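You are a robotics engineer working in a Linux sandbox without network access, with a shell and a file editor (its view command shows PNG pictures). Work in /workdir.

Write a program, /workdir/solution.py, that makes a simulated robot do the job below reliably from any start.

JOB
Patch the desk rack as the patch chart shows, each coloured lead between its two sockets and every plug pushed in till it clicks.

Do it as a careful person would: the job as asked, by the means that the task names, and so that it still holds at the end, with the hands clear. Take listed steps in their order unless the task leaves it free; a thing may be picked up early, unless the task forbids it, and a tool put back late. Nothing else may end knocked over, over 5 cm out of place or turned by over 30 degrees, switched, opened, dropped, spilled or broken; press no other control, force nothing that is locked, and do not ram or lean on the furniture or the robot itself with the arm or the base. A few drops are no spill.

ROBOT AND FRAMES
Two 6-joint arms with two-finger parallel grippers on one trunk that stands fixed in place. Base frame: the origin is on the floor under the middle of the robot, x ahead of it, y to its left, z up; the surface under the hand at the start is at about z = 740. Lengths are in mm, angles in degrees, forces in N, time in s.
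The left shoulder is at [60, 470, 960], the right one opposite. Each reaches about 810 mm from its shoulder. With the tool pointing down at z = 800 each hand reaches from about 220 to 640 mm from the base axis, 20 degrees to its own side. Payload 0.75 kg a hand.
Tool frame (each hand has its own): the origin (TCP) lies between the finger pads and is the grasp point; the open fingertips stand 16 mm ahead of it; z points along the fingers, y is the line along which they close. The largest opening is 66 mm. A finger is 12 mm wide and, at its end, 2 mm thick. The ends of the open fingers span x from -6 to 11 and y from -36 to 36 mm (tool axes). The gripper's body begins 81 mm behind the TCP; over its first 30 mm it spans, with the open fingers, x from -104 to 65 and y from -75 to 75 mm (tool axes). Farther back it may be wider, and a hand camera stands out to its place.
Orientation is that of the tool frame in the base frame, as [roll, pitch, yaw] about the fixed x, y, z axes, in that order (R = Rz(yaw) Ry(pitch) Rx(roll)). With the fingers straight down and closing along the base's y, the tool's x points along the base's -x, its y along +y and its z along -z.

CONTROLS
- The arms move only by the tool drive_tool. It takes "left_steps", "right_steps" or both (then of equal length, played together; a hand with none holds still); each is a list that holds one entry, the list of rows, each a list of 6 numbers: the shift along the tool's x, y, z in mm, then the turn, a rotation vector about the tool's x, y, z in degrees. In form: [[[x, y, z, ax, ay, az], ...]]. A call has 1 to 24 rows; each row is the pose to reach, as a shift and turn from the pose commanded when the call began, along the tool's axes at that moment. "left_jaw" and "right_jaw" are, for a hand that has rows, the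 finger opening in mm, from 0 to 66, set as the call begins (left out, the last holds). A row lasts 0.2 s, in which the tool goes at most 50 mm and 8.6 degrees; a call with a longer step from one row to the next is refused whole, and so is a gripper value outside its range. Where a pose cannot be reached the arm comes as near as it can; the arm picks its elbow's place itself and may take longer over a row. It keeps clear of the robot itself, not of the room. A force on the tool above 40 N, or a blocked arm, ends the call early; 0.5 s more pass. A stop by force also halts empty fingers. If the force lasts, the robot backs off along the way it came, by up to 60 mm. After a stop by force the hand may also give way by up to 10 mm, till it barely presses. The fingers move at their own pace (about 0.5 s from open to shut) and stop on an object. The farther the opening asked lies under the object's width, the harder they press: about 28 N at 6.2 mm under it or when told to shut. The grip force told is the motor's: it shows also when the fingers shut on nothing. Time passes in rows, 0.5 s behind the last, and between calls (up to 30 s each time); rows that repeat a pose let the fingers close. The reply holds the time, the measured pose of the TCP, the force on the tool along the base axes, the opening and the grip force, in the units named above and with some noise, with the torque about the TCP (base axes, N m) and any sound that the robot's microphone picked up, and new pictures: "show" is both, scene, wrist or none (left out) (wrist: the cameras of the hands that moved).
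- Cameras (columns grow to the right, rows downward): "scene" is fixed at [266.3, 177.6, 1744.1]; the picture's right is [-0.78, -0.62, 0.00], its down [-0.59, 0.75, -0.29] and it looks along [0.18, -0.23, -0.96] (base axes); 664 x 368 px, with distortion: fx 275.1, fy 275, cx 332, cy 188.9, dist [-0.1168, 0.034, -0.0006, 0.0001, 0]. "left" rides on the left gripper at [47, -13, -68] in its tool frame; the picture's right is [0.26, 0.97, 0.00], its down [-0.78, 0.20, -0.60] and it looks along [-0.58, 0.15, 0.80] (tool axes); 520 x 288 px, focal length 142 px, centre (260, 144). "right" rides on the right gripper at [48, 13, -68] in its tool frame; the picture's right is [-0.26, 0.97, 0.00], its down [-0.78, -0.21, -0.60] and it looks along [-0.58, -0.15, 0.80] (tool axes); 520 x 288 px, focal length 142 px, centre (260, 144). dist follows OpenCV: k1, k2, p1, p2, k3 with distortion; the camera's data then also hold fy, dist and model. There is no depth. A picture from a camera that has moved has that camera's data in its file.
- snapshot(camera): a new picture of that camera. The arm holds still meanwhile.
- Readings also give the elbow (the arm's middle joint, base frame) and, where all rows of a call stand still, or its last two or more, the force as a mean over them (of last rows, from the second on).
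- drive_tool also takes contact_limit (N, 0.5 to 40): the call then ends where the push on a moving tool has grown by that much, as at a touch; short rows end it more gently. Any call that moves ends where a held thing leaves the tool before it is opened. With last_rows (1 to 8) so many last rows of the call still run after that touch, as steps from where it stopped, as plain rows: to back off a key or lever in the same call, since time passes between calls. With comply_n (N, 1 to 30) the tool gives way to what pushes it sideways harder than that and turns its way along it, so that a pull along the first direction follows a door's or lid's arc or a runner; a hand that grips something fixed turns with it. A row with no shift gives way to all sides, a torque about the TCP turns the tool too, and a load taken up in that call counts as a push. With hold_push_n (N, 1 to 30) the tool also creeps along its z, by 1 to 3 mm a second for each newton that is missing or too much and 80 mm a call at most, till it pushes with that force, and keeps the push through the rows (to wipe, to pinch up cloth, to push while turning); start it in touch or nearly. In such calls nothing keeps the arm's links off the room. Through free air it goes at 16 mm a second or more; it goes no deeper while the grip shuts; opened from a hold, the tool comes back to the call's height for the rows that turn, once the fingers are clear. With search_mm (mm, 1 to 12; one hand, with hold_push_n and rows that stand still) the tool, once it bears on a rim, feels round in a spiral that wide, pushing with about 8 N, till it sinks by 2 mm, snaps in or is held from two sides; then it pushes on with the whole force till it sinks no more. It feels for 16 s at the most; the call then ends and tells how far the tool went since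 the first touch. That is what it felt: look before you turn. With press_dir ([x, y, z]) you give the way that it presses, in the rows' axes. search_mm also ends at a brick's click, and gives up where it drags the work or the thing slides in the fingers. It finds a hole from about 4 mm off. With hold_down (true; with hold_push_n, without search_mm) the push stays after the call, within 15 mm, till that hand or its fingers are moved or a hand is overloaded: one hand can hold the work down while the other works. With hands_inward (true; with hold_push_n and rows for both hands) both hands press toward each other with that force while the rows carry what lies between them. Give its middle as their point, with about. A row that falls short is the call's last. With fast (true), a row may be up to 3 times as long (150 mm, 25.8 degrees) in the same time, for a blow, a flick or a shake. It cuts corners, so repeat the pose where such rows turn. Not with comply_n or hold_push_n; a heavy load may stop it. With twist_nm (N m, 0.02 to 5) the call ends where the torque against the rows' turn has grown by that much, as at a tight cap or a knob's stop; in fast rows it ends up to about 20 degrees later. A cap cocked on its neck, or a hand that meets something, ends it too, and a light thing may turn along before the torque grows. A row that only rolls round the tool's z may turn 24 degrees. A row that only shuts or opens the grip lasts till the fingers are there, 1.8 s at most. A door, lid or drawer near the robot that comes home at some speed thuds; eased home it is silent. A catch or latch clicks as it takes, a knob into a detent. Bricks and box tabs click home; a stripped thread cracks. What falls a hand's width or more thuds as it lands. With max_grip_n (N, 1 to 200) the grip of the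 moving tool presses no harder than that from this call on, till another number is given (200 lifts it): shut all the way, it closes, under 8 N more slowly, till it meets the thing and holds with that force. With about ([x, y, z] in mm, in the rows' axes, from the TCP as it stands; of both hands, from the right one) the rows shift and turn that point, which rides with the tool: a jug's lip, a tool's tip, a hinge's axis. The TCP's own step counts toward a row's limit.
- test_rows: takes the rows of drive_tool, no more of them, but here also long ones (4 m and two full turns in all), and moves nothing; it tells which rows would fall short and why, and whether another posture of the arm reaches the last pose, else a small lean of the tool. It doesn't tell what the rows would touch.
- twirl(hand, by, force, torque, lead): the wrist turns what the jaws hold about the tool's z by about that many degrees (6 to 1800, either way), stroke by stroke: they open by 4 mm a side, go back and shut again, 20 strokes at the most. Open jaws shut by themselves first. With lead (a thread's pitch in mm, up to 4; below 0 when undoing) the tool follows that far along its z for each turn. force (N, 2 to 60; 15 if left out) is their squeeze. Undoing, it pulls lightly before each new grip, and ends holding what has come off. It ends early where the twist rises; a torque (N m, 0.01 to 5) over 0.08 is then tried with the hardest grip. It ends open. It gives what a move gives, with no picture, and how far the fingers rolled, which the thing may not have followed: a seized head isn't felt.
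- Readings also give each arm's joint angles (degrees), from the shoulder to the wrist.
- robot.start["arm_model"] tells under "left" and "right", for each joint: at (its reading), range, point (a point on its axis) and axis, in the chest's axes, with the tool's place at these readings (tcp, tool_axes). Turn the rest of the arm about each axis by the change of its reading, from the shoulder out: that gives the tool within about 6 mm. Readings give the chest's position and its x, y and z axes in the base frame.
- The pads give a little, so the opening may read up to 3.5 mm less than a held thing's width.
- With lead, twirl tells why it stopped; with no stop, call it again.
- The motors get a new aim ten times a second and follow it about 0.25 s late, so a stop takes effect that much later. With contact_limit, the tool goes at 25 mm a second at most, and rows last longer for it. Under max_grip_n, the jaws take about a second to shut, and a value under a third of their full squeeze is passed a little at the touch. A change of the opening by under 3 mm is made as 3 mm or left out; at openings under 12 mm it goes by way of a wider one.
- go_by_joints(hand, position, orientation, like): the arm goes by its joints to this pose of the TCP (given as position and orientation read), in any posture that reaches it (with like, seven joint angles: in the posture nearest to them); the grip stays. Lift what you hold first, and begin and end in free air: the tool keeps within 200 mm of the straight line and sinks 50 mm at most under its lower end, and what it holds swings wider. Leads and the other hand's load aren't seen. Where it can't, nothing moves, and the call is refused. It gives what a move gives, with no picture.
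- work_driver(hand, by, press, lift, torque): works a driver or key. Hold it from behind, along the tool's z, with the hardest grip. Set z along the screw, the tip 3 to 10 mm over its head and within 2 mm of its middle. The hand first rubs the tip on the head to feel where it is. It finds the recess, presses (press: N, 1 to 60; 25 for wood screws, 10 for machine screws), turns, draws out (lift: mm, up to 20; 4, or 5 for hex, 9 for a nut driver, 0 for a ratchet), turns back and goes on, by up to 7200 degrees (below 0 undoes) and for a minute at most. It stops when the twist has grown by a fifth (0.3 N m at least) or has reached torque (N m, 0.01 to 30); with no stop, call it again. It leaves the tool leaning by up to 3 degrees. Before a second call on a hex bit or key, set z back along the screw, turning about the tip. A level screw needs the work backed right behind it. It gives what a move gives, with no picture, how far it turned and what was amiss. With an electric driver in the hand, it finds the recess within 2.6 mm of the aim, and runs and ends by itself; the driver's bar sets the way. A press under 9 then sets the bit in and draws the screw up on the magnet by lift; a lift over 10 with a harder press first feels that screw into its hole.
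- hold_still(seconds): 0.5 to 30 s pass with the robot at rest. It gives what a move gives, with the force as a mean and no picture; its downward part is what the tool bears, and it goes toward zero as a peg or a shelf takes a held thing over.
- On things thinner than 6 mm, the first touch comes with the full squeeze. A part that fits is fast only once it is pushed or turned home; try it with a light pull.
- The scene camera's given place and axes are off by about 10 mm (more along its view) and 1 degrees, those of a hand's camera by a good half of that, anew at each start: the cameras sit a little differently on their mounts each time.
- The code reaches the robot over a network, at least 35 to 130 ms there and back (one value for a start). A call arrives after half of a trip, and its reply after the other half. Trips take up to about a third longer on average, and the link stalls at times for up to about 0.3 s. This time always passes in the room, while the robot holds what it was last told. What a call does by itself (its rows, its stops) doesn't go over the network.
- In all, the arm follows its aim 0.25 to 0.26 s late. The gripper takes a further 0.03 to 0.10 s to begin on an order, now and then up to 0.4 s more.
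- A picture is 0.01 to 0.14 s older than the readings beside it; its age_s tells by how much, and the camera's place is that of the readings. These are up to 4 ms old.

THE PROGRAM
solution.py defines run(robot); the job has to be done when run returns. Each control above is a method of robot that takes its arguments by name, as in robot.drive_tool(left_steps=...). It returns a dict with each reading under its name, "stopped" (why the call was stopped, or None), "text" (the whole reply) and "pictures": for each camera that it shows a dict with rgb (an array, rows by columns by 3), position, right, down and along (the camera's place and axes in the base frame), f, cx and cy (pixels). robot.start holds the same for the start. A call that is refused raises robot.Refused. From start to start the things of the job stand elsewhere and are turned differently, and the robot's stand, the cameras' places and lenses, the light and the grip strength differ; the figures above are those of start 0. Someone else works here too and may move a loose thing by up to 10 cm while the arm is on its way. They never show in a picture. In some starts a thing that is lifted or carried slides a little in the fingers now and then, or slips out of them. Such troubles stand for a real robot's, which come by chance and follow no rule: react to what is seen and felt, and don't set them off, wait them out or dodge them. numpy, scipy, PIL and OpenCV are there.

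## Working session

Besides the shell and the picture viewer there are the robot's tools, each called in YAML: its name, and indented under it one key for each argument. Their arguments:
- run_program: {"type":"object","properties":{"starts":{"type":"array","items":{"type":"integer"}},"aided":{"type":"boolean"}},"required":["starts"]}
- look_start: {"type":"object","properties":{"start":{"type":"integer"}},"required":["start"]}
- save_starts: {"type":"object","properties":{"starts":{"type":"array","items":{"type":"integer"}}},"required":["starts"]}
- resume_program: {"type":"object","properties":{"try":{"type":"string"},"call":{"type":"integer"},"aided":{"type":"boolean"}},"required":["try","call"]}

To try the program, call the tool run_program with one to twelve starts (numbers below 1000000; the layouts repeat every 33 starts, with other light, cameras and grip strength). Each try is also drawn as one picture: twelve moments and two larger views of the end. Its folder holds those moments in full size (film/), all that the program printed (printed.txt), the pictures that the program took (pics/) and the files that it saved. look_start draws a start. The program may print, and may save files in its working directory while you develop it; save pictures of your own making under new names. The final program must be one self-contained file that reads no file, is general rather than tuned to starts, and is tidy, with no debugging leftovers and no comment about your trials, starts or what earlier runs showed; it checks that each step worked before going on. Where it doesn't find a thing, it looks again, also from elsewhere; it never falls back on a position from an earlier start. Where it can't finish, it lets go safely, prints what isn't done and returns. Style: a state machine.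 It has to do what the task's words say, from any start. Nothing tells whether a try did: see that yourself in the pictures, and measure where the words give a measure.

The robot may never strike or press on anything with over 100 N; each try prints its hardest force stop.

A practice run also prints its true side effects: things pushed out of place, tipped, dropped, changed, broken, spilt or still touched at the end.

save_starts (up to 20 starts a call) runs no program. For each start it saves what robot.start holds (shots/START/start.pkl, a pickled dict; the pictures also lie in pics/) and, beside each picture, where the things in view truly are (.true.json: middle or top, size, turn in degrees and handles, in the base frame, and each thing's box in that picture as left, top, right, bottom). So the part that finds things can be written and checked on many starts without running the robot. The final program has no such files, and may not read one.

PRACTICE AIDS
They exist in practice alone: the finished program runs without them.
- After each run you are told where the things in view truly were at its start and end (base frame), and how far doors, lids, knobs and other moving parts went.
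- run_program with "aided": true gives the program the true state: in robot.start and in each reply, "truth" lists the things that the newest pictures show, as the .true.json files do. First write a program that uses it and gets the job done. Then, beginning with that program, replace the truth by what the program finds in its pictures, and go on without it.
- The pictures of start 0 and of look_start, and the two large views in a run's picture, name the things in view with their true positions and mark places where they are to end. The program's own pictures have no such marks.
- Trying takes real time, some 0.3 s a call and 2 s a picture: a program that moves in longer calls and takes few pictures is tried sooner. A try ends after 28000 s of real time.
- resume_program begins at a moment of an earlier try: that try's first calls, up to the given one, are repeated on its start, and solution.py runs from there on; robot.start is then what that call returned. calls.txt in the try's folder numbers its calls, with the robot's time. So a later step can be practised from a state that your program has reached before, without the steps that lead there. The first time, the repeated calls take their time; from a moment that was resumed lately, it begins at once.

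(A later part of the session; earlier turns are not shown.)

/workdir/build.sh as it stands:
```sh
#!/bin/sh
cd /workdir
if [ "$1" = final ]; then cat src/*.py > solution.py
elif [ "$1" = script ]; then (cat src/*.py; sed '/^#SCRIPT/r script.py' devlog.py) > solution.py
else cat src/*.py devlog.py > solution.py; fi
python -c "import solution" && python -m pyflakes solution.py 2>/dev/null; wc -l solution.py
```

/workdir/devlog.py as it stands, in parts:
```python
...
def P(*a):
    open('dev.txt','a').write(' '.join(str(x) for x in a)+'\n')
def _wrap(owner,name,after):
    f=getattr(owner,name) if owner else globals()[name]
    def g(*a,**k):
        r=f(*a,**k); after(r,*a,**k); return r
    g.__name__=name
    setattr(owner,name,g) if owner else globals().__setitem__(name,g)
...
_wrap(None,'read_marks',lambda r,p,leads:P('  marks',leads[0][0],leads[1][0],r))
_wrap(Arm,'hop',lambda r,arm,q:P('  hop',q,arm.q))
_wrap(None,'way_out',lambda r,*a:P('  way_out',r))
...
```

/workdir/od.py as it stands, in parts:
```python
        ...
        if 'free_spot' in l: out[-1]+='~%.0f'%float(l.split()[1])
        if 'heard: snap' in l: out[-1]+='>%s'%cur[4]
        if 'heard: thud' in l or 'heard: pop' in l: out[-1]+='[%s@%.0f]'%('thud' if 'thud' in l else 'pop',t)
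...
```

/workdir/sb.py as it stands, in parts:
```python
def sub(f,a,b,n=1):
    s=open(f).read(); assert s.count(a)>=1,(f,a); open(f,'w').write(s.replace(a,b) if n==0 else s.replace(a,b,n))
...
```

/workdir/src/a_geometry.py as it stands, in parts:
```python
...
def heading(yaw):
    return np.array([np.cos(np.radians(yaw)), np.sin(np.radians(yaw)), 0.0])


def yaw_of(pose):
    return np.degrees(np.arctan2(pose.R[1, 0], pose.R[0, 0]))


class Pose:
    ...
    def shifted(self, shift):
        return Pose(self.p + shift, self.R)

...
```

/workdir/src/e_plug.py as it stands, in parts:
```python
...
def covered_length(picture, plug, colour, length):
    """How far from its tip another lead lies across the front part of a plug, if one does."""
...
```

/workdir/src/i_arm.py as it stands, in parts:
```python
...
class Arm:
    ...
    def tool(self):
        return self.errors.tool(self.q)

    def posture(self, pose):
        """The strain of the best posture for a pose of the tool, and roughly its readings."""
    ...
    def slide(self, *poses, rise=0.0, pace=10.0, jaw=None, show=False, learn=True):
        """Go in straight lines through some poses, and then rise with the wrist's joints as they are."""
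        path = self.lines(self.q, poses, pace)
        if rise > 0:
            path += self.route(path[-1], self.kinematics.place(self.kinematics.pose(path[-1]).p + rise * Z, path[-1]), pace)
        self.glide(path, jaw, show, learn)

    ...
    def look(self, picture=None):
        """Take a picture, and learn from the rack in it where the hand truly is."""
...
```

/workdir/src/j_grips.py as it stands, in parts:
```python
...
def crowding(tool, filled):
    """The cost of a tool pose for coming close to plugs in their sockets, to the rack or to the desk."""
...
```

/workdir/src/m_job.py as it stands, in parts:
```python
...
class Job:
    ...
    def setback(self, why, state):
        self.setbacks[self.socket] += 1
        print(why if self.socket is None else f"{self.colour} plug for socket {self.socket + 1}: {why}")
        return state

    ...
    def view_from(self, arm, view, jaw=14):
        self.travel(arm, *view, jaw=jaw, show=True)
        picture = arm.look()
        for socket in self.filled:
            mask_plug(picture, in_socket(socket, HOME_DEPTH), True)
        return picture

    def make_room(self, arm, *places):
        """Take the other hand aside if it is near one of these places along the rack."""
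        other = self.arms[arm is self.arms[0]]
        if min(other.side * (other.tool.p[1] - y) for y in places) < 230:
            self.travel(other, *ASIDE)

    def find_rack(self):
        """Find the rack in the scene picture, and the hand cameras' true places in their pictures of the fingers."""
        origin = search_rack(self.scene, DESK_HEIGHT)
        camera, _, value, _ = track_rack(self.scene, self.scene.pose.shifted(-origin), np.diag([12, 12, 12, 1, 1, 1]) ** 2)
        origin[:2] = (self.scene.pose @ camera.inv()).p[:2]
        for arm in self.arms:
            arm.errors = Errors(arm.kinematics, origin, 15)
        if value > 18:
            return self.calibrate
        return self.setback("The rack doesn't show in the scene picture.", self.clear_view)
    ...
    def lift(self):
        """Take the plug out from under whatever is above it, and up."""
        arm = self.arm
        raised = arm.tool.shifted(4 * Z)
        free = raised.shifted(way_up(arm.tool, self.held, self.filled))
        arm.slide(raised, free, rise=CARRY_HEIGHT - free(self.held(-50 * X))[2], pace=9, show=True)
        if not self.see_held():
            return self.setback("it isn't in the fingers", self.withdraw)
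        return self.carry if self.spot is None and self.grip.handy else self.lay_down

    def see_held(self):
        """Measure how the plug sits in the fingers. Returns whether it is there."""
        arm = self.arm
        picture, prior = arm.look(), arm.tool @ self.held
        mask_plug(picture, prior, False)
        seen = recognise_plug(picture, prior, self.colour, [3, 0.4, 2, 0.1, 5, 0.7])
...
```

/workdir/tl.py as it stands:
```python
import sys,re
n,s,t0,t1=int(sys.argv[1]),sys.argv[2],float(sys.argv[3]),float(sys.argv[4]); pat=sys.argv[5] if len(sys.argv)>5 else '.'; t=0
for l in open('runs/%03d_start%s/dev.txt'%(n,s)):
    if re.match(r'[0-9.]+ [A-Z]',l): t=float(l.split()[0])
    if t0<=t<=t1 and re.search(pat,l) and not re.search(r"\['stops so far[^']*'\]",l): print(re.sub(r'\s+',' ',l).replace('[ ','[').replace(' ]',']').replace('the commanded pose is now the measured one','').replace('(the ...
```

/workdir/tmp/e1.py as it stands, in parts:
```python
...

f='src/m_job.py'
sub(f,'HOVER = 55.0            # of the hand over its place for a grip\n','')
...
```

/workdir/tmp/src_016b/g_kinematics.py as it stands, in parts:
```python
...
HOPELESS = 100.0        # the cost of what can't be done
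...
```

View /workdir/tmp/m.png

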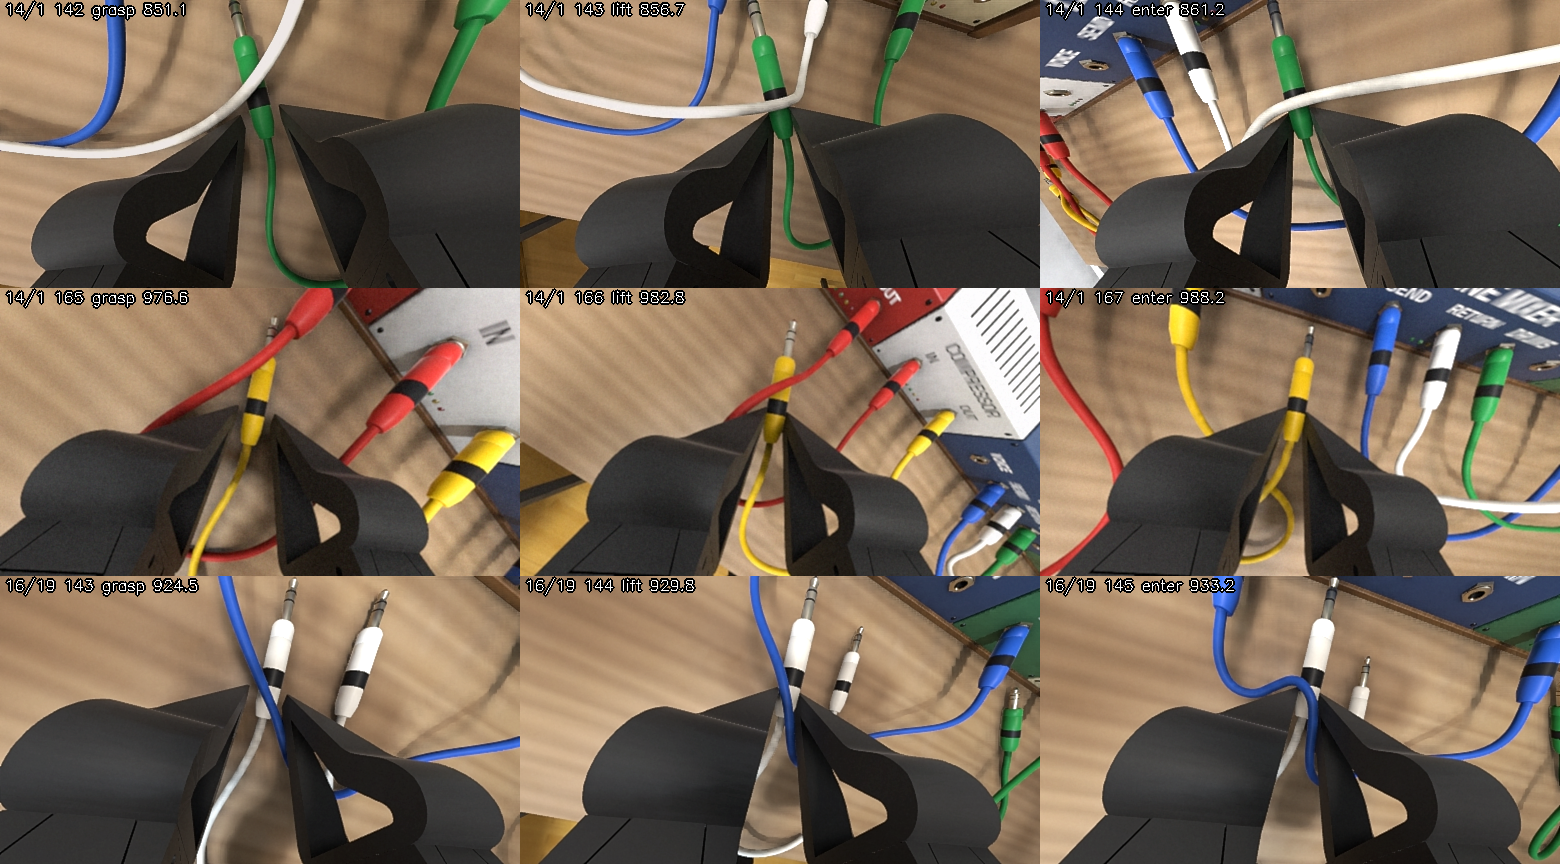

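```bash
cd /workdir && python - <<'E'
from sb import *
f='src/m_job.py'
sub(f,"""        if not self.see_held():
            return self.setback("it isn't in the fingers", self.withdraw)
        return self.carry if self.spot is None and self.grip.handy else self.lay_down

    def see_held(self):
        \"\"\"Measure how the plug sits in the fingers. Returns whether it is there.\"\"\"
        arm = self.arm
        picture, prior = arm.look(), arm.tool @ self.held
""","""        picture = arm.look()
        if not self.see_held(picture):
            return self.setback("it isn't in the fingers", self.withdraw)
        self.shed(picture)
        return self.carry if self.spot is None and self.grip.handy else self.lay_down

    def shed(self, picture):
        \"\"\"Draw the held plug back from under a lead that has come up on it.\"\"\"
        arm = self.arm
        plug = arm.tool @ self.held
        covered = covered_length(picture, plug, self.colour, self.grip.behind)
        back = arm.tool.shifted(-(covered + 25) * heading(yaw_of(plug)))
        if covered and arm.posture(back)[0] + crowding(back, self.filled) < HOPELESS:
            arm.slide(back, pace=8)

    def see_held(self, picture):
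        \"\"\"Measure how the plug sits in the fingers. Returns whether it is there.\"\"\"
        arm = self.arm
        prior = arm.tool @ self.held
""")
sub(f,"if not self.see_held():","if not self.see_held(arm.look()):")
sub('devlog.py',"_wrap(Arm,'hop'","_wrap(None,'covered_length',lambda r,*a:r and P('  COVERED',r))\n_wrap(Arm,'hop'")
sub('od.py',"        if 'heard: snap'","        if 'COVERED' in l: out[-1]+='[shed@%.0f]'%t\n        if 'heard: snap'")
E
./build.sh; cat src/g_kinematics.py | sed -n 1,110p
```

```text
2411 solution.py


# ---------------------------------------------------------------- the arms' kinematics

JOINTS = [0, 1, 3, 4, 5, 6]
HOPELESS = 100.0        # the cost of what can't be done
GRIPPER_REAR = np.array([(-104, -25, -96), (-104, 25, -96), (-20, -75, -96), (-20, 75, -96)])
FLANGE = np.array([[0.0, 0, 1], [0, 1, 0], [-1, 0, 0]])


def tool_axes(yaw=0.0, lean=30.0, roll=0.0):
    """Fingers down and leaning forward along the heading, the camera on top, rolled about the heading."""
    return rot(yaw * Z) @ rot(roll * X) @ rot(-lean * Y) @ np.diag([1.0, -1, -1])


class Kinematics:
    """A shoulder that turns and nods, an elbow and a three-axis wrist; the right arm mirrors the left."""

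    def __init__(self, start, hand):
        model = start["arm_model"][hand]
        chest = Pose(start["chest position"], np.array(start["chest axes"]).T)
        shoulder, elbow, wrist, tcp = chest([model["point"][1], model["point"][3], model["point"][5], model["tcp"]])
        self.side = 1.0 if hand == "left" else -1.0
        self.mirror = np.diag([1.0, self.side, 1.0])
        self.shoulder = shoulder
        self.upper, self.fore, self.palm = np.linalg.norm([elbow - shoulder, wrist - elbow, tcp - wrist], axis=1)
        self.crook = np.degrees(np.arccos((elbow - shoulder)[2] / self.upper)) - model["at"][1]
        self.low, self.high = np.array(model["range"])[JOINTS].T

    def chain(self, q):
        """The tool's pose, and each joint's axis and a point on it."""
        turn = rot(-q[0] * Z)
        elbow = self.upper * turn @ rot((q[1] + self.crook) * Y) @ Z
        fore = turn @ rot((q[1] + q[2] - 90) * Y)
        wrist = elbow + self.fore * fore[:, 0]
        twist = fore @ rot(-q[3] * X)
        palm = twist @ rot(q[4] * Y)
        tool = self.mirror @ palm @ rot(-q[5] * X) @ FLANGE @ self.mirror
        axes = self.side * np.array([-Z, turn[:, 1], turn[:, 1], -fore[:, 0], twist[:, 1], -palm[:, 0]]) @ self.mirror
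        points = np.array([0 * Z, 0 * Z, elbow, wrist, wrist, wrist]) @ self.mirror + self.shoulder
        return Pose(points[-1] + self.palm * tool[:, 2], tool), axes, points

    def pose(self, q):
        return self.chain(q)[0]

    def jacobian(self, q, point=None):
        """Shift (mm) of a point on the tool and turn (degrees) for each degree of each joint."""
        pose, axes, points = self.chain(q)
        lever = (pose.p if point is None else point) - points
        return np.vstack([np.radians(np.cross(axes, lever)).T, axes.T])

    def solve(self, pose, bent=1):
        """Joint angles for a pose with the wrist bent to the given side, or None if it is out of reach."""
        wrist = self.mirror @ (pose.p - self.palm * pose.R[:, 2] - self.shoulder)
        span = np.linalg.norm(wrist)
        if span >= self.upper + self.fore:
            return None
        at_shoulder = np.degrees(np.arccos((self.upper ** 2 + span ** 2 - self.fore ** 2) / (2 * self.upper * span)))
        bend = np.degrees(np.arccos((span ** 2 - self.upper ** 2 - self.fore ** 2) / (2 * self.upper * self.fore)))
        q = np.array([np.degrees(np.arctan2(-wrist[1], wrist[0])),
                      np.degrees(np.arccos(wrist[2] / span)) - at_shoulder - self.crook, bend + self.crook, 0, 0, 0])
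        fore = rot(-q[0] * Z) @ rot((q[1] + q[2] - 90) * Y)
        rest = fore.T @ self.mirror @ pose.R @ self.mirror @ FLANGE.T
        q[3] = -np.degrees(np.arctan2(bent * rest[1, 0], -bent * rest[2, 0]))
        q[4] = bent * np.degrees(np.arccos(np.clip(rest[0, 0], -1, 1)))
        last = (rot(-q[3] * X) @ rot(q[4] * Y)).T @ rest
        q[5] = -np.degrees(np.arctan2(last[2, 1], last[1, 1]))
        return q

    def strain(self, q):
        """How ill a posture suits fine work: a stretched elbow, a straight or twisted wrist, a joint near its stop,
        a hand against the trunk."""
        bend, twist = q[2] - self.crook, q[3] + q[5]
        x, _, z = (self.pose(q)(GRIPPER_REAR) - self.shoulder).T
        beyond = max(17 - bend, *(self.low + 8 - q), *(q - self.high + 8), -290 - twist, twist + 20,
                     *np.minimum(144 - x, -95 - z))
        if beyond > 0:
            return HOPELESS + beyond
        return (max(40 - bend, 0) / 16) ** 2 + (max(22 - abs(q[4]), 0) / 14) ** 2 + (q[3] / 130) ** 4

    def least_step(self, q, point, step, weight):
        """The smallest change of the joints that about gives a weighted step of the tool at a point."""
        jacobian = self.jacobian(q, point) * weight[:, None]
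        return np.linalg.solve(jacobian.T @ jacobian + np.eye(6), jacobian.T @ (step * weight))

    def follow(self, pose, q):
        """Joint angles near q for a pose; close to the straight wrist, it gives up a little orientation."""
        start, q = np.array(q, float), np.array(q, float)
        weight = np.array([1, 1, 1, 2, 2, 2.0])
        for _ in range(12):
            jacobian = self.jacobian(q) * weight[:, None]
            error = pose.minus(self.pose(q)) * weight
            step = np.linalg.solve(jacobian.T @ jacobian + 2e-3 * np.eye(6), jacobian.T @ error + 2e-3 * (start - q))
            q = np.clip(q + step * min(1.0, 20.0 / (np.abs(step).max() + 1e-9)), self.low + 3, self.high - 3)
            if np.abs(step).max() < 0.005:
                break
        return q

    def place(self, point, q):
        """Joint angles that bring the TCP to a point with the wrist's angles as in q."""
        q = np.array(q, float)
        for _ in range(12):
            jacobian = self.jacobian(q)[:3, :3]
            step = np.linalg.solve(jacobian.T @ jacobian + 0.05 * np.eye(3), jacobian.T @ (point - self.pose(q).p))
            q[:3] += step * min(1.0, 15.0 / (np.abs(step).max() + 1e-9))
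            q[2] = max(q[2], self.crook + 8)
            if np.abs(step).max() < 0.005:
                break
        return q
```

run_program:
  starts: [13,0,14,23,26,28,29,31,5,25,7,19]
  aided: true

```text
start 13: the program ran to its end; ended at 1085 s after 412 calls; force stops 0; side effects: none; picture: runs/019_start13/film.png
truly, at the start (base frame, mm): red patch lead middle [296.0, 143.0, 744.0]; red patch plug middle [422.0, 159.0, 747.0], turned -94.0 degrees; red patch plug middle [418.0, 108.0, 747.0], turned -94.0 degrees; yellow patch lead middle [326.0, 323.0, 744.0]; yellow patch plug middle [452.0, 326.0, 747.0], turned -100.0 degrees; yellow patch plug middle [443.0, 275.0, 747.0], turned -100.0 degrees; blue patch lead middle [307.0, -138.0, 746.0]; blue patch plug middle [432.0, -113.0, 747.0], turned -91.0 degrees; blue patch plug middle [429.0, -167.0, 747.0], turned -91.0 degrees; white patch lead middle [359.0, 17.0, 744.0]; white patch plug middle [477.0, 61.0, 747.0], turned -82.0 degrees; white patch plug middle [485.0, 9.0, 747.0], turned -82.0 degrees; green patch lead middle [313.0, -234.0, 745.0]; green patch plug middle [437.0, -254.0, 747.0], turned -110.0 degrees; green patch plug middle [420.0, -302.0, 747.0], turned -110.0 degrees
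truly, at the end (base frame, mm): red patch lead middle [413.0, 267.0, 761.0]; red patch plug middle [536.0, 300.0, 774.0], turned -90.0 degrees; red patch plug middle [537.0, 234.0, 774.0], turned -90.0 degrees; yellow patch lead middle [424.0, 120.0, 762.0]; yellow patch plug middle [537.0, 90.0, 774.0], turned -91.0 degrees; yellow patch plug middle [537.0, 166.0, 774.0], turned -89.0 degrees; blue patch lead middle [427.0, -75.0, 771.0]; blue patch plug middle [537.0, -185.0, 774.0], turned -92.0 degrees; blue patch plug middle [537.0, 39.0, 774.0], turned -89.0 degrees; white patch lead middle [429.0, -128.0, 763.0]; white patch plug middle [537.0, -11.0, 774.0], turned -88.0 degrees; white patch plug middle [537.0, -254.0, 774.0], turned -90.0 degrees; green patch lead middle [434.0, -190.0, 760.0]; green patch plug middle [537.0, -61.0, 773.0], turned -87.0 degrees; green patch plug middle [537.0, -319.0, 774.0], turned -92.0 degrees
All leads are patched.

start 0: the program ran to its end; ended at 814 s after 335 calls; force stops 0; side effects: none; picture: runs/019_start0/film.png
truly, at the start (base frame, mm): red patch lead middle [356.0, 104.0, 744.0]; red patch plug middle [482.0, 100.0, 747.0], turned -104.0 degrees; red patch plug middle [469.0, 49.0, 747.0], turned -104.0 degrees; yellow patch lead middle [345.0, 232.0, 744.0]; yellow patch plug middle [469.0, 208.0, 747.0], turned -113.0 degrees; yellow patch plug middle [449.0, 160.0, 747.0], turned -113.0 degrees; blue patch lead middle [362.0, -219.0, 744.0]; blue patch plug middle [488.0, -202.0, 747.0], turned -94.0 degrees; blue patch plug middle [484.0, -254.0, 747.0], turned -94.0 degrees; white patch lead middle [343.0, -17.0, 744.0]; white patch plug middle [463.0, -57.0, 747.0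], turned -120.0 degrees; white patch plug middle [437.0, -102.0, 747.0], turned -120.0 degrees; green patch lead middle [356.0, -354.0, 744.0]; green patch plug middle [481.0, -331.0, 747.0], turned -91.0 degrees; green patch plug middle [479.0, -383.0, 747.0], turned -91.0 degrees
truly, at the end (base frame, mm): red patch lead middle [413.0, 215.0, 763.0]; red patch plug middle [537.0, 250.0, 774.0], turned -90.0 degrees; red patch plug middle [536.0, 184.0, 774.0], turned -90.0 degrees; yellow patch lead middle [424.0, 71.0, 763.0]; yellow patch plug middle [537.0, 41.0, 774.0], turned -91.0 degrees; yellow patch plug middle [537.0, 116.0, 774.0], turned -90.0 degrees; blue patch lead middle [425.0, -124.0, 762.0]; blue patch plug middle [537.0, -11.0, 774.0], turned -88.0 degrees; blue patch plug middle [537.0, -235.0, 774.0], turned -92.0 degrees; white patch lead middle [429.0, -179.0, 765.0]; white patch plug middle [537.0, -61.0, 774.0], turned -89.0 degrees; white patch plug middle [537.0, -303.0, 774.0], turned -91.0 degrees; green patch lead middle [439.0, -239.0, 766.0]; green patch plug middle [537.0, -369.0, 774.0], turned -91.0 degrees; green patch plug middle [537.0, -111.0, 774.0], turned -88.0 degrees
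All leads are patched.

start 14: the program ran to its end; ended at 923 s after 385 calls; force stops 0; side effects: none; picture: runs/019_start14/film.png
truly, at the start (base frame, mm): red patch lead middle [334.0, 165.0, 744.0]; red patch plug middle [460.0, 153.0, 747.0], turned -107.0 degrees; red patch plug middle [445.0, 103.0, 747.0], turned -107.0 degrees; yellow patch lead middle [326.0, 340.0, 744.0]; yellow patch plug middle [452.0, 324.0, 747.0], turned -109.0 degrees; yellow patch plug middle [435.0, 275.0, 747.0], turned -109.0 degrees; blue patch lead middle [320.0, -91.0, 745.0]; blue patch plug middle [447.0, -86.0, 747.0], turned -98.0 degrees; blue patch plug middle [439.0, -131.0, 747.0], turned -98.0 degrees; white patch lead middle [333.0, 3.0, 744.0]; white patch plug middle [458.0, 23.0, 747.0], turned -93.0 degrees; white patch plug middle [456.0, -29.0, 747.0], turned -93.0 degrees; green patch lead middle [333.0, -280.0, 744.0]; green patch plug middle [450.0, -233.0, 747.0], turned -80.0 degrees; green patch plug middle [459.0, -284.0, 747.0], turned -80.0 degrees
truly, at the end (base frame, mm): red patch lead middle [414.0, 266.0, 761.0]; red patch plug middle [537.0, 300.0, 774.0], turned -90.0 degrees; red patch plug middle [537.0, 234.0, 774.0], turned -90.0 degrees; yellow patch lead middle [424.0, 122.0, 763.0]; yellow patch plug middle [537.0, 90.0, 774.0], turned -91.0 degrees; yellow patch plug middle [537.0, 166.0, 774.0], turned -89.0 degrees; blue patch lead middle [426.0, -80.0, 762.0]; blue patch plug middle [537.0, -186.0, 774.0], turned -89.0 degrees; blue patch plug middle [537.0, 39.0, 774.0], turned -88.0 degrees; white patch lead middle [428.0, -131.0, 771.0]; white patch plug middle [537.0, -11.0, 774.0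], turned -88.0 degrees; white patch plug middle [537.0, -254.0, 774.0], turned -91.0 degrees; green patch lead middle [432.0, -189.0, 773.0]; green patch plug middle [537.0, -61.0, 774.0], turned -88.0 degrees; green patch plug middle [537.0, -319.0, 774.0], turned -92.0 degrees
All leads are patched.

start 23: the program ran to its end; ended at 891 s after 383 calls; force stops 0; side effects: none; picture: runs/019_start23/film.png
truly, at the start (base frame, mm): red patch lead middle [316.0, 120.0, 744.0]; red patch plug middle [442.0, 131.0, 747.0], turned -97.0 degrees; red patch plug middle [436.0, 79.0, 747.0], turned -97.0 degrees; yellow patch lead middle [335.0, 252.0, 744.0]; yellow patch plug middle [459.0, 278.0, 747.0], turned -90.0 degrees; yellow patch plug middle [459.0, 226.0, 747.0], turned -90.0 degrees; blue patch lead middle [339.0, -219.0, 744.0]; blue patch plug middle [461.0, -184.0, 747.0], turned -86.0 degrees; blue patch plug middle [465.0, -236.0, 747.0], turned -86.0 degrees; white patch lead middle [318.0, -93.0, 744.0]; white patch plug middle [424.0, -24.0, 747.0], turned -69.0 degrees; white patch plug middle [443.0, -73.0, 747.0], turned -69.0 degrees; green patch lead middle [367.0, -387.0, 744.0]; green patch plug middle [491.0, -361.0, 747.0], turned -90.0 degrees; green patch plug middle [491.0, -413.0, 747.0], turned -90.0 degrees
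truly, at the end (base frame, mm): red patch lead middle [413.0, 215.0, 760.0]; red patch plug middle [537.0, 250.0, 773.0], turned -90.0 degrees; red patch plug middle [536.0, 184.0, 774.0], turned -90.0 degrees; yellow patch lead middle [424.0, 70.0, 762.0]; yellow patch plug middle [537.0, 40.0, 774.0], turned -91.0 degrees; yellow patch plug middle [537.0, 115.0, 774.0], turned -89.0 degrees; blue patch lead middle [426.0, -124.0, 762.0]; blue patch plug middle [537.0, -11.0, 774.0], turned -88.0 degrees; blue patch plug middle [537.0, -235.0, 774.0], turned -91.0 degrees; white patch lead middle [429.0, -180.0, 765.0]; white patch plug middle [537.0, -61.0, 774.0], turned -88.0 degrees; white patch plug middle [537.0, -304.0, 774.0], turned -90.0 degrees; green patch lead middle [439.0, -238.0, 766.0]; green patch plug middle [537.0, -369.0, 774.0], turned -91.0 degrees; green patch plug middle [537.0, -111.0, 774.0], turned -89.0 degrees
All leads are patched.

start 26: the program ran to its end; ended at 838 s after 345 calls; force stops 0; side effects: none; picture: runs/019_start26/film.png
truly, at the start (base frame, mm): red patch lead middle [323.0, 84.0, 746.0]; red patch plug middle [444.0, 117.0, 747.0], turned -87.0 degrees; red patch plug middle [449.0, 73.0, 748.0], turned -84.0 degrees; yellow patch lead middle [318.0, 251.0, 744.0]; yellow patch plug middle [433.0, 304.0, 747.0], turned -77.0 degrees; yellow patch plug middle [445.0, 253.0, 747.0], turned -77.0 degrees; blue patch lead middle [321.0, -142.0, 746.0]; blue patch plug middle [447.0, -116.0, 747.0], turned -89.0 degrees; blue patch plug middle [443.0, -166.0, 747.0], turned -90.0 degrees; white patch lead middle [367.0, 8.0, 744.0]; white patch plug middle [491.0, 29.0, 747.0],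 turned -92.0 degrees; white patch plug middle [489.0, -23.0, 747.0], turned -92.0 degrees; green patch lead middle [344.0, -200.0, 744.0]; green patch plug middle [465.0, -237.0, 747.0], turned -119.0 degrees; green patch plug middle [440.0, -282.0, 747.0], turned -119.0 degrees
truly, at the end (base frame, mm): red patch lead middle [414.0, 267.0, 761.0]; red patch plug middle [537.0, 300.0, 774.0], turned -90.0 degrees; red patch plug middle [537.0, 234.0, 774.0], turned -90.0 degrees; yellow patch lead middle [423.0, 120.0, 762.0]; yellow patch plug middle [537.0, 90.0, 774.0], turned -90.0 degrees; yellow patch plug middle [536.0, 165.0, 774.0], turned -89.0 degrees; blue patch lead middle [425.0, -75.0, 764.0]; blue patch plug middle [537.0, 39.0, 774.0], turned -88.0 degrees; blue patch plug middle [536.0, -185.0, 774.0], turned -92.0 degrees; white patch lead middle [429.0, -129.0, 764.0]; white patch plug middle [537.0, -11.0, 774.0], turned -89.0 degrees; white patch plug middle [537.0, -254.0, 774.0], turned -91.0 degrees; green patch lead middle [438.0, -189.0, 766.0]; green patch plug middle [537.0, -319.0, 774.0], turned -91.0 degrees; green patch plug middle [537.0, -61.0, 774.0], turned -88.0 degrees
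All leads are patched.

start 28: the program ran to its end; ended at 1018 s after 385 calls; force stops 0; side effects: none; picture: runs/019_start28/film.png
truly, at the start (base frame, mm): red patch lead middle [311.0, 166.0, 744.0]; red patch plug middle [437.0, 152.0, 747.0], turned -108.0 degrees; red patch plug middle [421.0, 103.0, 747.0], turned -108.0 degrees; yellow patch lead middle [347.0, 296.0, 744.0]; yellow patch plug middle [469.0, 264.0, 747.0], turned -116.0 degrees; yellow patch plug middle [446.0, 218.0, 747.0], turned -116.0 degrees; blue patch lead middle [295.0, -179.0, 745.0]; blue patch plug middle [418.0, -132.0, 747.0], turned -79.0 degrees; blue patch plug middle [417.0, -191.0, 747.0], turned -84.0 degrees; white patch lead middle [325.0, 24.0, 744.0]; white patch plug middle [451.0, 32.0, 747.0], turned -98.0 degrees; white patch plug middle [444.0, -19.0, 747.0], turned -98.0 degrees; green patch lead middle [308.0, -266.0, 745.0]; green patch plug middle [428.0, -263.0, 747.0], turned -101.0 degrees; green patch plug middle [432.0, -312.0, 747.0], turned -101.0 degrees
truly, at the end (base frame, mm): red patch lead middle [414.0, 266.0, 761.0]; red patch plug middle [537.0, 300.0, 774.0], turned -90.0 degrees; red patch plug middle [537.0, 234.0, 774.0], turned -90.0 degrees; yellow patch lead middle [424.0, 118.0, 762.0]; yellow patch plug middle [537.0, 90.0, 774.0], turned -91.0 degrees; yellow patch plug middle [537.0, 166.0, 774.0], turned -89.0 degrees; blue patch lead middle [431.0, -77.0, 774.0]; blue patch plug middle [537.0, -185.0, 774.0], turned -91.0 degrees; blue patch plug middle [537.0, 39.0, 774.0], turned -88.0 degrees; white patch lead middle [429.0, -131.0, 765.0]; white patch plug middle [537.0, -11.0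, 774.0], turned -88.0 degrees; white patch plug middle [537.0, -253.0, 774.0], turned -91.0 degrees; green patch lead middle [434.0, -190.0, 759.0]; green patch plug middle [536.0, -61.0, 773.0], turned -87.0 degrees; green patch plug middle [537.0, -319.0, 774.0], turned -92.0 degrees
All leads are patched.

start 29: the program ran to its end; ended at 841 s after 339 calls; force stops 0; side effects: none; picture: runs/019_start29/film.png
truly, at the start (base frame, mm): red patch lead middle [316.0, 67.0, 744.0]; red patch plug middle [434.0, 113.0, 747.0], turned -81.0 degrees; red patch plug middle [442.0, 62.0, 747.0], turned -80.0 degrees; yellow patch lead middle [352.0, 250.0, 744.0]; yellow patch plug middle [465.0, 306.0, 747.0], turned -76.0 degrees; yellow patch plug middle [478.0, 256.0, 747.0], turned -75.0 degrees; blue patch lead middle [304.0, -154.0, 744.0]; blue patch plug middle [427.0, -127.0, 747.0], turned -89.0 degrees; blue patch plug middle [428.0, -179.0, 747.0], turned -89.0 degrees; white patch lead middle [362.0, 28.0, 749.0]; white patch plug middle [489.0, 10.0, 747.0], turned -112.0 degrees; white patch plug middle [470.0, -38.0, 747.0], turned -112.0 degrees; green patch lead middle [346.0, -334.0, 744.0]; green patch plug middle [451.0, -263.0, 747.0], turned -68.0 degrees; green patch plug middle [471.0, -311.0, 747.0], turned -67.0 degrees
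truly, at the end (base frame, mm): red patch lead middle [422.0, 268.0, 763.0]; red patch plug middle [537.0, 234.0, 774.0], turned -91.0 degrees; red patch plug middle [537.0, 300.0, 774.0], turned -90.0 degrees; yellow patch lead middle [424.0, 120.0, 762.0]; yellow patch plug middle [537.0, 91.0, 774.0], turned -91.0 degrees; yellow patch plug middle [537.0, 165.0, 774.0], turned -89.0 degrees; blue patch lead middle [425.0, -75.0, 765.0]; blue patch plug middle [537.0, 39.0, 774.0], turned -88.0 degrees; blue patch plug middle [537.0, -185.0, 774.0], turned -92.0 degrees; white patch lead middle [427.0, -128.0, 767.0]; white patch plug middle [537.0, -11.0, 774.0], turned -88.0 degrees; white patch plug middle [536.0, -253.0, 774.0], turned -91.0 degrees; green patch lead middle [438.0, -188.0, 766.0]; green patch plug middle [537.0, -319.0, 774.0], turned -91.0 degrees; green patch plug middle [537.0, -61.0, 774.0], turned -89.0 degrees
All leads are patched.

start 31: the program ran to its end; ended at 818 s after 342 calls; force stops 0; side effects: none; picture: runs/019_start31/film.png
truly, at the start (base frame, mm): red patch lead middle [307.0, 147.0, 744.0]; red patch plug middle [434.0, 152.0, 747.0], turned -100.0 degrees; red patch plug middle [425.0, 101.0, 747.0], turned -100.0 degrees; yellow patch lead middle [363.0, 271.0, 744.0]; yellow patch plug middle [489.0, 282.0, 747.0], turned -97.0 degrees; yellow patch plug middle [483.0, 230.0, 747.0], turned -97.0 degrees; blue patch lead middle [329.0, -81.0, 744.0]; blue patch plug middle [449.0, -124.0, 747.0], turned -122.0 degrees; blue patch plug middle [419.0, -167.0, 747.0], turned -121.0 degrees; white patch lead middle [336.0, -54.0, 747.0]; white patch plug middle [452.0, -15.0, 747.0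], turned -84.0 degrees; white patch plug middle [463.0, -56.0, 748.0], turned -81.0 degrees; green patch lead middle [338.0, -318.0, 744.0]; green patch plug middle [444.0, -249.0, 747.0], turned -69.0 degrees; green patch plug middle [463.0, -297.0, 747.0], turned -68.0 degrees
truly, at the end (base frame, mm): red patch lead middle [413.0, 266.0, 761.0]; red patch plug middle [536.0, 300.0, 774.0], turned -90.0 degrees; red patch plug middle [537.0, 234.0, 774.0], turned -90.0 degrees; yellow patch lead middle [424.0, 121.0, 763.0]; yellow patch plug middle [537.0, 91.0, 774.0], turned -91.0 degrees; yellow patch plug middle [537.0, 166.0, 774.0], turned -89.0 degrees; blue patch lead middle [425.0, -77.0, 766.0]; blue patch plug middle [537.0, 39.0, 774.0], turned -88.0 degrees; blue patch plug middle [537.0, -185.0, 774.0], turned -92.0 degrees; white patch lead middle [429.0, -128.0, 767.0]; white patch plug middle [537.0, -11.0, 774.0], turned -89.0 degrees; white patch plug middle [537.0, -254.0, 774.0], turned -91.0 degrees; green patch lead middle [439.0, -189.0, 766.0]; green patch plug middle [537.0, -319.0, 774.0], turned -91.0 degrees; green patch plug middle [537.0, -61.0, 774.0], turned -88.0 degrees
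All leads are patched.

start 5: the program ran to its end; ended at 961 s after 393 calls; force stops 0; side effects: none; picture: runs/019_start5/film.png
truly, at the start (base frame, mm): red patch lead middle [330.0, 183.0, 746.0]; red patch plug middle [457.0, 180.0, 747.0], turned -103.0 degrees; red patch plug middle [443.0, 123.0, 747.0], turned -106.0 degrees; yellow patch lead middle [356.0, 224.0, 744.0]; yellow patch plug middle [473.0, 272.0, 747.0], turned -80.0 degrees; yellow patch plug middle [482.0, 221.0, 747.0], turned -79.0 degrees; blue patch lead middle [327.0, -183.0, 744.0]; blue patch plug middle [427.0, -116.0, 747.0], turned -59.0 degrees; blue patch plug middle [453.0, -160.0, 747.0], turned -59.0 degrees; white patch lead middle [338.0, 38.0, 744.0]; white patch plug middle [460.0, 72.0, 747.0], turned -86.0 degrees; white patch plug middle [462.0, 21.0, 747.0], turned -87.0 degrees; green patch lead middle [275.0, -276.0, 743.0]; green patch plug middle [397.0, -243.0, 747.0], turned -87.0 degrees; green patch plug middle [400.0, -295.0, 747.0], turned -87.0 degrees
truly, at the end (base frame, mm): red patch lead middle [413.0, 265.0, 761.0]; red patch plug middle [537.0, 300.0, 774.0], turned -90.0 degrees; red patch plug middle [537.0, 234.0, 774.0], turned -90.0 degrees; yellow patch lead middle [424.0, 123.0, 763.0]; yellow patch plug middle [537.0, 91.0, 774.0], turned -91.0 degrees; yellow patch plug middle [537.0, 166.0, 774.0], turned -90.0 degrees; blue patch lead middle [425.0, -71.0, 764.0]; blue patch plug middle [537.0, 39.0, 774.0], turned -88.0 degrees; blue patch plug middle [537.0, -185.0, 773.0], turned -91.0 degrees; white patch lead middle [429.0, -129.0, 763.0]; white patch plug middle [537.0, -11.0, 774.0],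 turned -89.0 degrees; white patch plug middle [537.0, -254.0, 774.0], turned -90.0 degrees; green patch lead middle [432.0, -191.0, 766.0]; green patch plug middle [537.0, -61.0, 774.0], turned -88.0 degrees; green patch plug middle [537.0, -319.0, 774.0], turned -92.0 degrees
All leads are patched.

start 25: the program ran to its end; ended at 1626 s after 607 calls; force stops 0; side effects: none; picture: runs/019_start25/film.png
truly, at the start (base frame, mm): red patch lead middle [340.0, 244.0, 745.0]; red patch plug middle [466.0, 210.0, 748.0], turned -115.0 degrees; red patch plug middle [437.0, 170.0, 747.0], turned -114.0 degrees; yellow patch lead middle [341.0, 267.0, 745.0]; yellow patch plug middle [441.0, 345.0, 747.0], turned -64.0 degrees; yellow patch plug middle [462.0, 299.0, 747.0], turned -63.0 degrees; blue patch lead middle [355.0, -176.0, 748.0]; blue patch plug middle [468.0, -116.0, 748.0], turned -74.0 degrees; blue patch plug middle [482.0, -172.0, 747.0], turned -75.0 degrees; white patch lead middle [315.0, 68.0, 744.0]; white patch plug middle [438.0, 94.0, 747.0], turned -90.0 degrees; white patch plug middle [438.0, 42.0, 747.0], turned -90.0 degrees; green patch lead middle [376.0, -186.0, 744.0]; green patch plug middle [492.0, -237.0, 747.0], turned -126.0 degrees; green patch plug middle [462.0, -279.0, 747.0], turned -125.0 degrees
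truly, at the end (base frame, mm): red patch lead middle [414.0, 317.0, 760.0]; red patch plug middle [537.0, 350.0, 774.0], turned -90.0 degrees; red patch plug middle [537.0, 284.0, 774.0], turned -90.0 degrees; yellow patch lead middle [425.0, 168.0, 761.0]; yellow patch plug middle [537.0, 140.0, 774.0], turned -91.0 degrees; yellow patch plug middle [537.0, 216.0, 774.0], turned -90.0 degrees; blue patch lead middle [437.0, -29.0, 767.0]; blue patch plug middle [536.0, -135.0, 774.0], turned -92.0 degrees; blue patch plug middle [537.0, 89.0, 774.0], turned -88.0 degrees; white patch lead middle [436.0, -64.0, 757.0]; white patch plug middle [537.0, 39.0, 774.0], turned -88.0 degrees; white patch plug middle [488.0, -211.0, 747.0], turned 155.0 degrees; green patch lead middle [438.0, -140.0, 766.0]; green patch plug middle [537.0, -269.0, 774.0], turned -91.0 degrees; green patch plug middle [537.0, -11.0, 774.0], turned -88.0 degrees
Not done or not confirmed: white plug in socket 11

start 7: the program ran to its end; ended at 856 s after 353 calls; force stops 0; side effects: none; picture: runs/019_start7/film.png
truly, at the start (base frame, mm): red patch lead middle [292.0, 173.0, 744.0]; red patch plug middle [418.0, 182.0, 747.0], turned -98.0 degrees; red patch plug middle [411.0, 130.0, 747.0], turned -98.0 degrees; yellow patch lead middle [281.0, 357.0, 743.0]; yellow patch plug middle [406.0, 340.0, 747.0], turned -109.0 degrees; yellow patch plug middle [389.0, 291.0, 747.0], turned -109.0 degrees; blue patch lead middle [329.0, -130.0, 744.0]; blue patch plug middle [455.0, -115.0, 747.0], turned -95.0 degrees; blue patch plug middle [450.0, -167.0, 747.0], turned -95.0 degrees; white patch lead middle [320.0, 20.0, 744.0]; white patch plug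 middle [445.0, 42.0, 747.0], turned -92.0 degrees; white patch plug middle [443.0, -10.0, 747.0], turned -92.0 degrees; green patch lead middle [366.0, -252.0, 744.0]; green patch plug middle [493.0, -247.0, 747.0], turned -99.0 degrees; green patch plug middle [484.0, -298.0, 747.0], turned -99.0 degrees
truly, at the end (base frame, mm): red patch lead middle [413.0, 315.0, 763.0]; red patch plug middle [537.0, 350.0, 774.0], turned -90.0 degrees; red patch plug middle [537.0, 284.0, 774.0], turned -90.0 degrees; yellow patch lead middle [424.0, 170.0, 762.0]; yellow patch plug middle [537.0, 141.0, 774.0], turned -91.0 degrees; yellow patch plug middle [537.0, 215.0, 774.0], turned -89.0 degrees; blue patch lead middle [425.0, -28.0, 767.0]; blue patch plug middle [537.0, 89.0, 774.0], turned -87.0 degrees; blue patch plug middle [537.0, -135.0, 774.0], turned -91.0 degrees; white patch lead middle [429.0, -78.0, 765.0]; white patch plug middle [537.0, 39.0, 774.0], turned -88.0 degrees; white patch plug middle [537.0, -204.0, 774.0], turned -91.0 degrees; green patch lead middle [437.0, -140.0, 766.0]; green patch plug middle [537.0, -269.0, 774.0], turned -92.0 degrees; green patch plug middle [537.0, -11.0, 774.0], turned -88.0 degrees
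All leads are patched.

start 19: the program ran to its end; ended at 1453 s after 559 calls; force stops 0; side effects: none; picture: runs/019_start19/film.png
truly, at the start (base frame, mm): red patch lead middle [368.0, 255.0, 744.0]; red patch plug middle [488.0, 213.0, 747.0], turned -121.0 degrees; red patch plug middle [461.0, 169.0, 747.0], turned -121.0 degrees; yellow patch lead middle [267.0, 344.0, 743.0]; yellow patch plug middle [392.0, 319.0, 747.0], turned -113.0 degrees; yellow patch plug middle [370.0, 273.0, 747.0], turned -112.0 degrees; blue patch lead middle [328.0, -130.0, 748.0]; blue patch plug middle [454.0, -103.0, 747.0], turned 108.0 degrees; blue patch plug middle [432.0, -143.0, 748.0], turned 72.0 degrees; white patch lead middle [353.0, -45.0, 746.0]; white patch plug middle [445.0, 36.0, 747.0], turned -65.0 degrees; white patch plug middle [484.0, -19.0, 747.0], turned -68.0 degrees; green patch lead middle [301.0, -198.0, 744.0]; green patch plug middle [424.0, -172.0, 747.0], turned -90.0 degrees; green patch plug middle [424.0, -224.0, 747.0], turned -90.0 degrees
truly, at the end (base frame, mm): red patch lead middle [413.0, 315.0, 761.0]; red patch plug middle [537.0, 350.0, 774.0], turned -90.0 degrees; red patch plug middle [537.0, 284.0, 774.0], turned -90.0 degrees; yellow patch lead middle [423.0, 172.0, 763.0]; yellow patch plug middle [536.0, 141.0, 774.0], turned -91.0 degrees; yellow patch plug middle [536.0, 215.0, 774.0], turned -89.0 degrees; blue patch lead middle [437.0, -28.0, 766.0]; blue patch plug middle [537.0, 89.0, 773.0], turned 92.0 degrees; blue patch plug middle [537.0, -135.0, 774.0], turned 88.0 degrees; white patch lead middle [429.0, -79.0, 766.0]; white patch plug middle [537.0, 39.0, 774.0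], turned -89.0 degrees; white patch plug middle [537.0, -203.0, 774.0], turned -92.0 degrees; green patch lead middle [439.0, -139.0, 766.0]; green patch plug middle [537.0, -269.0, 774.0], turned -91.0 degrees; green patch plug middle [537.0, -11.0, 774.0], turned -88.0 degrees
All leads are patched.
```

```bash
cd /workdir && python od.py 19 && python tl.py 19 25 0 1700 'loose|plan|marks' | cut -c1-190 | head -60
```

```text
start0 t808 All leads are patched.
     y274~416 y230~366 r163>1 r142/-49>2 w-34~-55 b-193>9 b-139>5 g-322~-432 g-281>11 w-1>6 w-63>10 g-429>7 y366>3 y349/51>4
start5 t955 All leads are patched.
     w30~-55 w76!in@184~76 w74>6 b-113!in@309~-113 b-150>9 b-114>5 y280~416 y243~366 r196>1 r153/-50>2 w-65~-105 g-285>11 g-202/39[shed@732]>7 y366>3 y346/51>4 w-101>10
start7 t851 All leads are patched.
     y301~416 y258/-43~366 r146>1 r123/-64>2 b-154>5 b-138/-57>9 g-335~-365 w2>6 w-77>10 g-289>11 g-372>7 y367!slip@714 y371>3 y344/50>4
start13 t1079 All leads are patched.
     b-103~-43 g-234~-104 b-159~-231 b-54>9 g-281/-37>11 g-139/45>7 y338~432 y294~366 r170>1 r142/-58>2 w18~-122 w61>6 b-253!home@815>5 w-127/-34!home@915>10 y366>3 y349/52>4
start14 t918 All leads are patched.
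     b-74>9 w-18~-122 w25>6 D:b-166 b-151!in@347~-152 b-151>5 y338~415 y291~365 r167>1 r137/-53>2 g-276>11 w-61~-105 g-217>7 w-102>10 y366>3 y344/50>4
start19 t1447 All leads are patched.
     y283~416 y240/-50~366 r181>1 r144/-48>2 g-264~-366!slip@334 g-340~-365 g-220>11 b-147~-148 b-151~-151 b-151~-151 b-151~-151 b-154~-153 b-152~-152 b-151~-151 b-149~-149 b-148~-148 b-146~-147 b-177!slip@871 b-175>9 D:b-124/48!shut@951 b-123/45!down@988 b-122/46~-122 b-124/43>5 D:w-11 w-22/36>6 w-64>10 g-373>7 y367>3 y346/50>4
start23 t885 All leads are patched.
     w-18~-55 w31>6 b-177>9 b-106>5 w-61>10 g-300>11 g-355>7 y338~416 y294~366!slip@548 r193>1 r159/-49>2 y371!slip@670 y374>3 y346/52!in@783~346 y342/46>4
start25 t1621 Not done or not confirmed: white plug in
     w3~-55 w47>6 b-160>9 b-225>5 y298~365 r196>1 y366~415 y266~366 r146/-52>2 y365>3 y344/51>4 g-309/-35~-365 g-286!slip@761 g-285>11 w-63!slip@850 w-206/123[shed@883]!out@922 w-240/-141~-240 w-240/-119~-240 w-240/-117~-240 w-241/-117~-241 w-240/-116~-240 w-240/-116~-240 w-240/-114~-240 w-241/-117~-240 w-237/-114~-237 w-236/-114~-236 w-236/-114~-236 w-235/-114~-235 w-237/-114~-237 w-236/-113~-236 g-374>7
start26 t832 All leads are patched.
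     y311~415 y274~365 r126>1 r138/-55>2 y364>3 y345/49>4 w-12~-55 w37>6 g-266~-365 b-158>9 b-95>5 g-229>11 w-62>10 g-377>7
start28 t1013 All leads are patched.
     b-125~-64 g-246~-134 b-189~-231 b-70>9 g-293>11 g-150/39>7 y281~416 y237~366!slip@521 y283~366 r167>1 r137/-59>2 w-7~-122 w32>6 b-251>5 w-135/-38>10 y368>3 y342/52>4
start29 t835 All leads are patched.
     y312~416 y277~366 r121>2 r95/-47>1 y364>3 y356/43>4 w-23~-55 w29>6 b-169>9 b-96>5 g-306~-365 g-258>11 w-64>10 g-373>7
start31 t812 All leads are patched.
     b-149>9 b-77>5 y294~416 y249~366 r164>1 r135/-57>2 g-292~-366 g-365~-386 g-244>11 w-10>6 w-62>10 y366>3 y344/51>4 g-390>7
 loose [15, 16] r(-54,150,-32) r(-81,114,-24) y(-79,324,27) y(-58,278,27) b(-46,-145,15) b(-34,-200,15) w(-75,2,1) w(-75,54,0) g(-30,-299,-35) g(-60,-341,-34) 
 marks red yellow [[0, 2], [1, -1]] 
 marks red white [[0, 0], [1, 1]] 
 marks yellow white [[0, 0], [1, 1]] 
 marks blue green [[0, 0], [1, 1]] 
 marks white green [[0, 0], [1, 1]] 
 loose [25, 26] r(-56,151,-32) r(-82,114,-24) y(-79,324,27) y(-58,278,27) b(-33,-202,13) b(-48,-142,17) w(-76,1,-0) w(-76,54,-0) g(-31,-299,-36) g(-60,-340,-34) 
 plan [ry=3] -12.5 w1~-55 w54>6 b-158>9 b-215>5 g-310~-365 g-267>11 w1>10 g-310>7 y299~365 r181>1 y299~416 y253~366 r137>2 y253>3 y299>4 
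 loose [31, 32] r(-55,152,-31) r(-82,115,-24) y(-78,324,27) y(-58,277,26) b(-33,-202,13) b(-48,-143,16) w(-35,-56,-5) w(-74,61,16) g(-31,-300,-36) g(-60,-342,-35) 
 plan [ry=3] -14.9 w47>6 b-158>9 b-214>5 y299~365 r180>1 y299~416 y253~366 r138>2 y253>3 y299>4 g-310~-365 g-268>11 w-51>10 g-310>7 
 loose [41, 42] r(-55,152,-32) r(-83,115,-24) y(-79,324,27) y(-57,278,26) b(-48,-141,18) b(-34,-200,15) g(-60,-341,-34) g(-31,-299,-35) w(-20,-72,-9) 
 plan [ry=3] -15.3 b-158>9 b-214>5 g-310~-365 g-267>11 w-64>10 g-310>7 y299~365 r181>1 y299~416 y253~366 r137>2 y253>3 y299>4 
 loose [51, 52] r(-54,153,-30) r(-81,113,-24) y(-58,278,27) y(-78,323,26) b(-21,-229,-4) g(-31,-300,-36) g(-60,-341,-34) w(-21,-73,-9) 
 plan [ry=3] -16.0 b-225>5 y299~365 r180>1 y299~416 y253~366 r136>2 y253>3 y299>4 g-310~-365 g-268>11 w-64>10 g-310>7 
 loose [61, 62] r(-55,151,-33) r(-82,114,-25) y(-79,324,27) y(-57,277,26) g(-31,-300,-36) g(-60,-341,-34) w(-20,-71,-10) 
 plan [ry=3] -20.5 y299~365 r180>1 y299~416 y253~366 r137>2 y253>3 y299>4 g-310~-365 g-268>11 w-61>10 g-310>7 
 loose [67, 68] r(-63,169,-34) r(-82,114,-24) y(-35,382,17) y(-50,266,8) g(-60,-342,-35) g(-30,-300,-36) w(-19,-71,-11) 
 plan [ry=3] -25.0 r200>1 y366~416 y259~366 r136>2 y259>3 y366>4 g-311~-365 g-268>11 w-61>10 g-311>7 
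 loose [77, 78] r(-89,103,-52) y(-35,379,13) y(-42,253,-9) g(-31,-299,-35) g(-60,-341,-34) w(-20,-72,-12) 
 plan [ry=2] 14.5 y367~415 y262~365 r146>2 y262>3 y367>4 g-310~-365 g-268>11 w-61>10 g-310>7 
 loose [83, 84] r(-90,103,-53) y(-42,246,-23) y(-33,430,19) g(-61,-342,-36) g(-31,-300,-36) w(-20,-70,-10) 
 plan [ry=2] 14.1 y268~366 r147>2 y268>3 y412>4 g-310~-365 g-267>11 w-61>10 g-310>7 
 loose [89, 90] r(-90,102,-54) y(-34,424,5) y(-30,366,2) g(-60,-341,-34) g(-31,-299,-35) w(-20,-71,-10) 
 plan [] 10.8 r146>2 y365>3 y419>4 g-310~-365 g-267>11 w-61>10 g-310>7 
 loose [99, 100] y(-30,367,2) y(-33,423,5) g(-60,-342,-35) g(-31,-299,-36) w(-19,-73,-9) 
 plan [] 9.5 y365>3 y419>4 g-311~-365 g-267>11 w-64>10 g-311>7 
 loose [109, 110] y(-78,387,50) g(-60,-341,-34) g(-31,-300,-37) w(-19,-72,-11) 
 plan [] 10.5 y344>4 g-310~-365 g-267>11 w-61>10 g-310>7 
 loose [119, 120] g(-30,-300,-35) g(-60,-342,-35) w(-20,-71,-10) 
 plan [] 4.8 g-311~-365 g-268>11 w-62>10 g-311>7 
 loose [125, 126] g(-33,-374,-10) g(-23,-286,-0) w(-20,-71,-11) 
 plan [] 2.6 g-285>11 w-61>10 g-365>7 
 loose [130, 131] g(-20,-284,1) g(-32,-376,-11) w(-20,-72,-11) 
 plan [] 2.4 g-285>11 w-61>10 g-365>7 
 loose [140, 141] g(-22,-383,-9) w(-20,-71,-11) 
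 plan [] 2.1 w-61>10 g-374>7 
 loose [147, 148] g(-22,-383,-9) w(-43,-232,-53) 
 plan [bw=2] 31.7 w-188>10 g-374>7 
 loose [160, 161] g(-22,-382,-9) w(-97,-278,-139) 
 plan [bw=2] 11.5 w-241>10 g-374>7 
 loose [166, 167] g(-22,-383,-9) w(-80,-291,-117) 
 plan [bw=2] 6.6 w-242>10 g-374>7 
 loose [172, 173] g(-22,-382,-8) w(-86,-291,-115) 
 plan [bw=2] 6.7 w-242>10 g-374>7 
 loose [178, 179] g(-23,-384,-10) w(-31,-188,61) 
 plan [bw=2] 2.7 w-236>10 g-374>7 
 loose [184, 185] g(-22,-383,-9) w(-86,-291,-115) 
 plan [bw=2] 6.6 w-241>10 g-374>7 
 loose [190, 191] g(-21,-382,-9) w(-82,-292,-113) 
 plan [bw=2] 6.7 w-241>10 g-374>7 
 loose [196, 197] g(-22,-383,-9) w(-82,-292,-112) 
 plan [bw=2] 6.6 w-241>10 g-374>7 
 loose [202, 203] g(-22,-383,-9) w(-34,-187,62) 
 plan [bw=2] 2.8 w-235>10 g-374>7 
 loose [208, 209] g(-21,-383,-9) w(-83,-290,-113) 
 plan [bw=2] 6.7 w-239>10 g-374>7 
 loose [214, 215] g(-21,-383,-9) w(-81,-288,-112) 
 plan [bw=2] 6.7 w-237>10 g-375>7 
 loose [220, 221] g(-21,-383,-9) w(-82,-288,-112) 
 plan [bw=2] 6.7 w-238>10 g-375>7 
```

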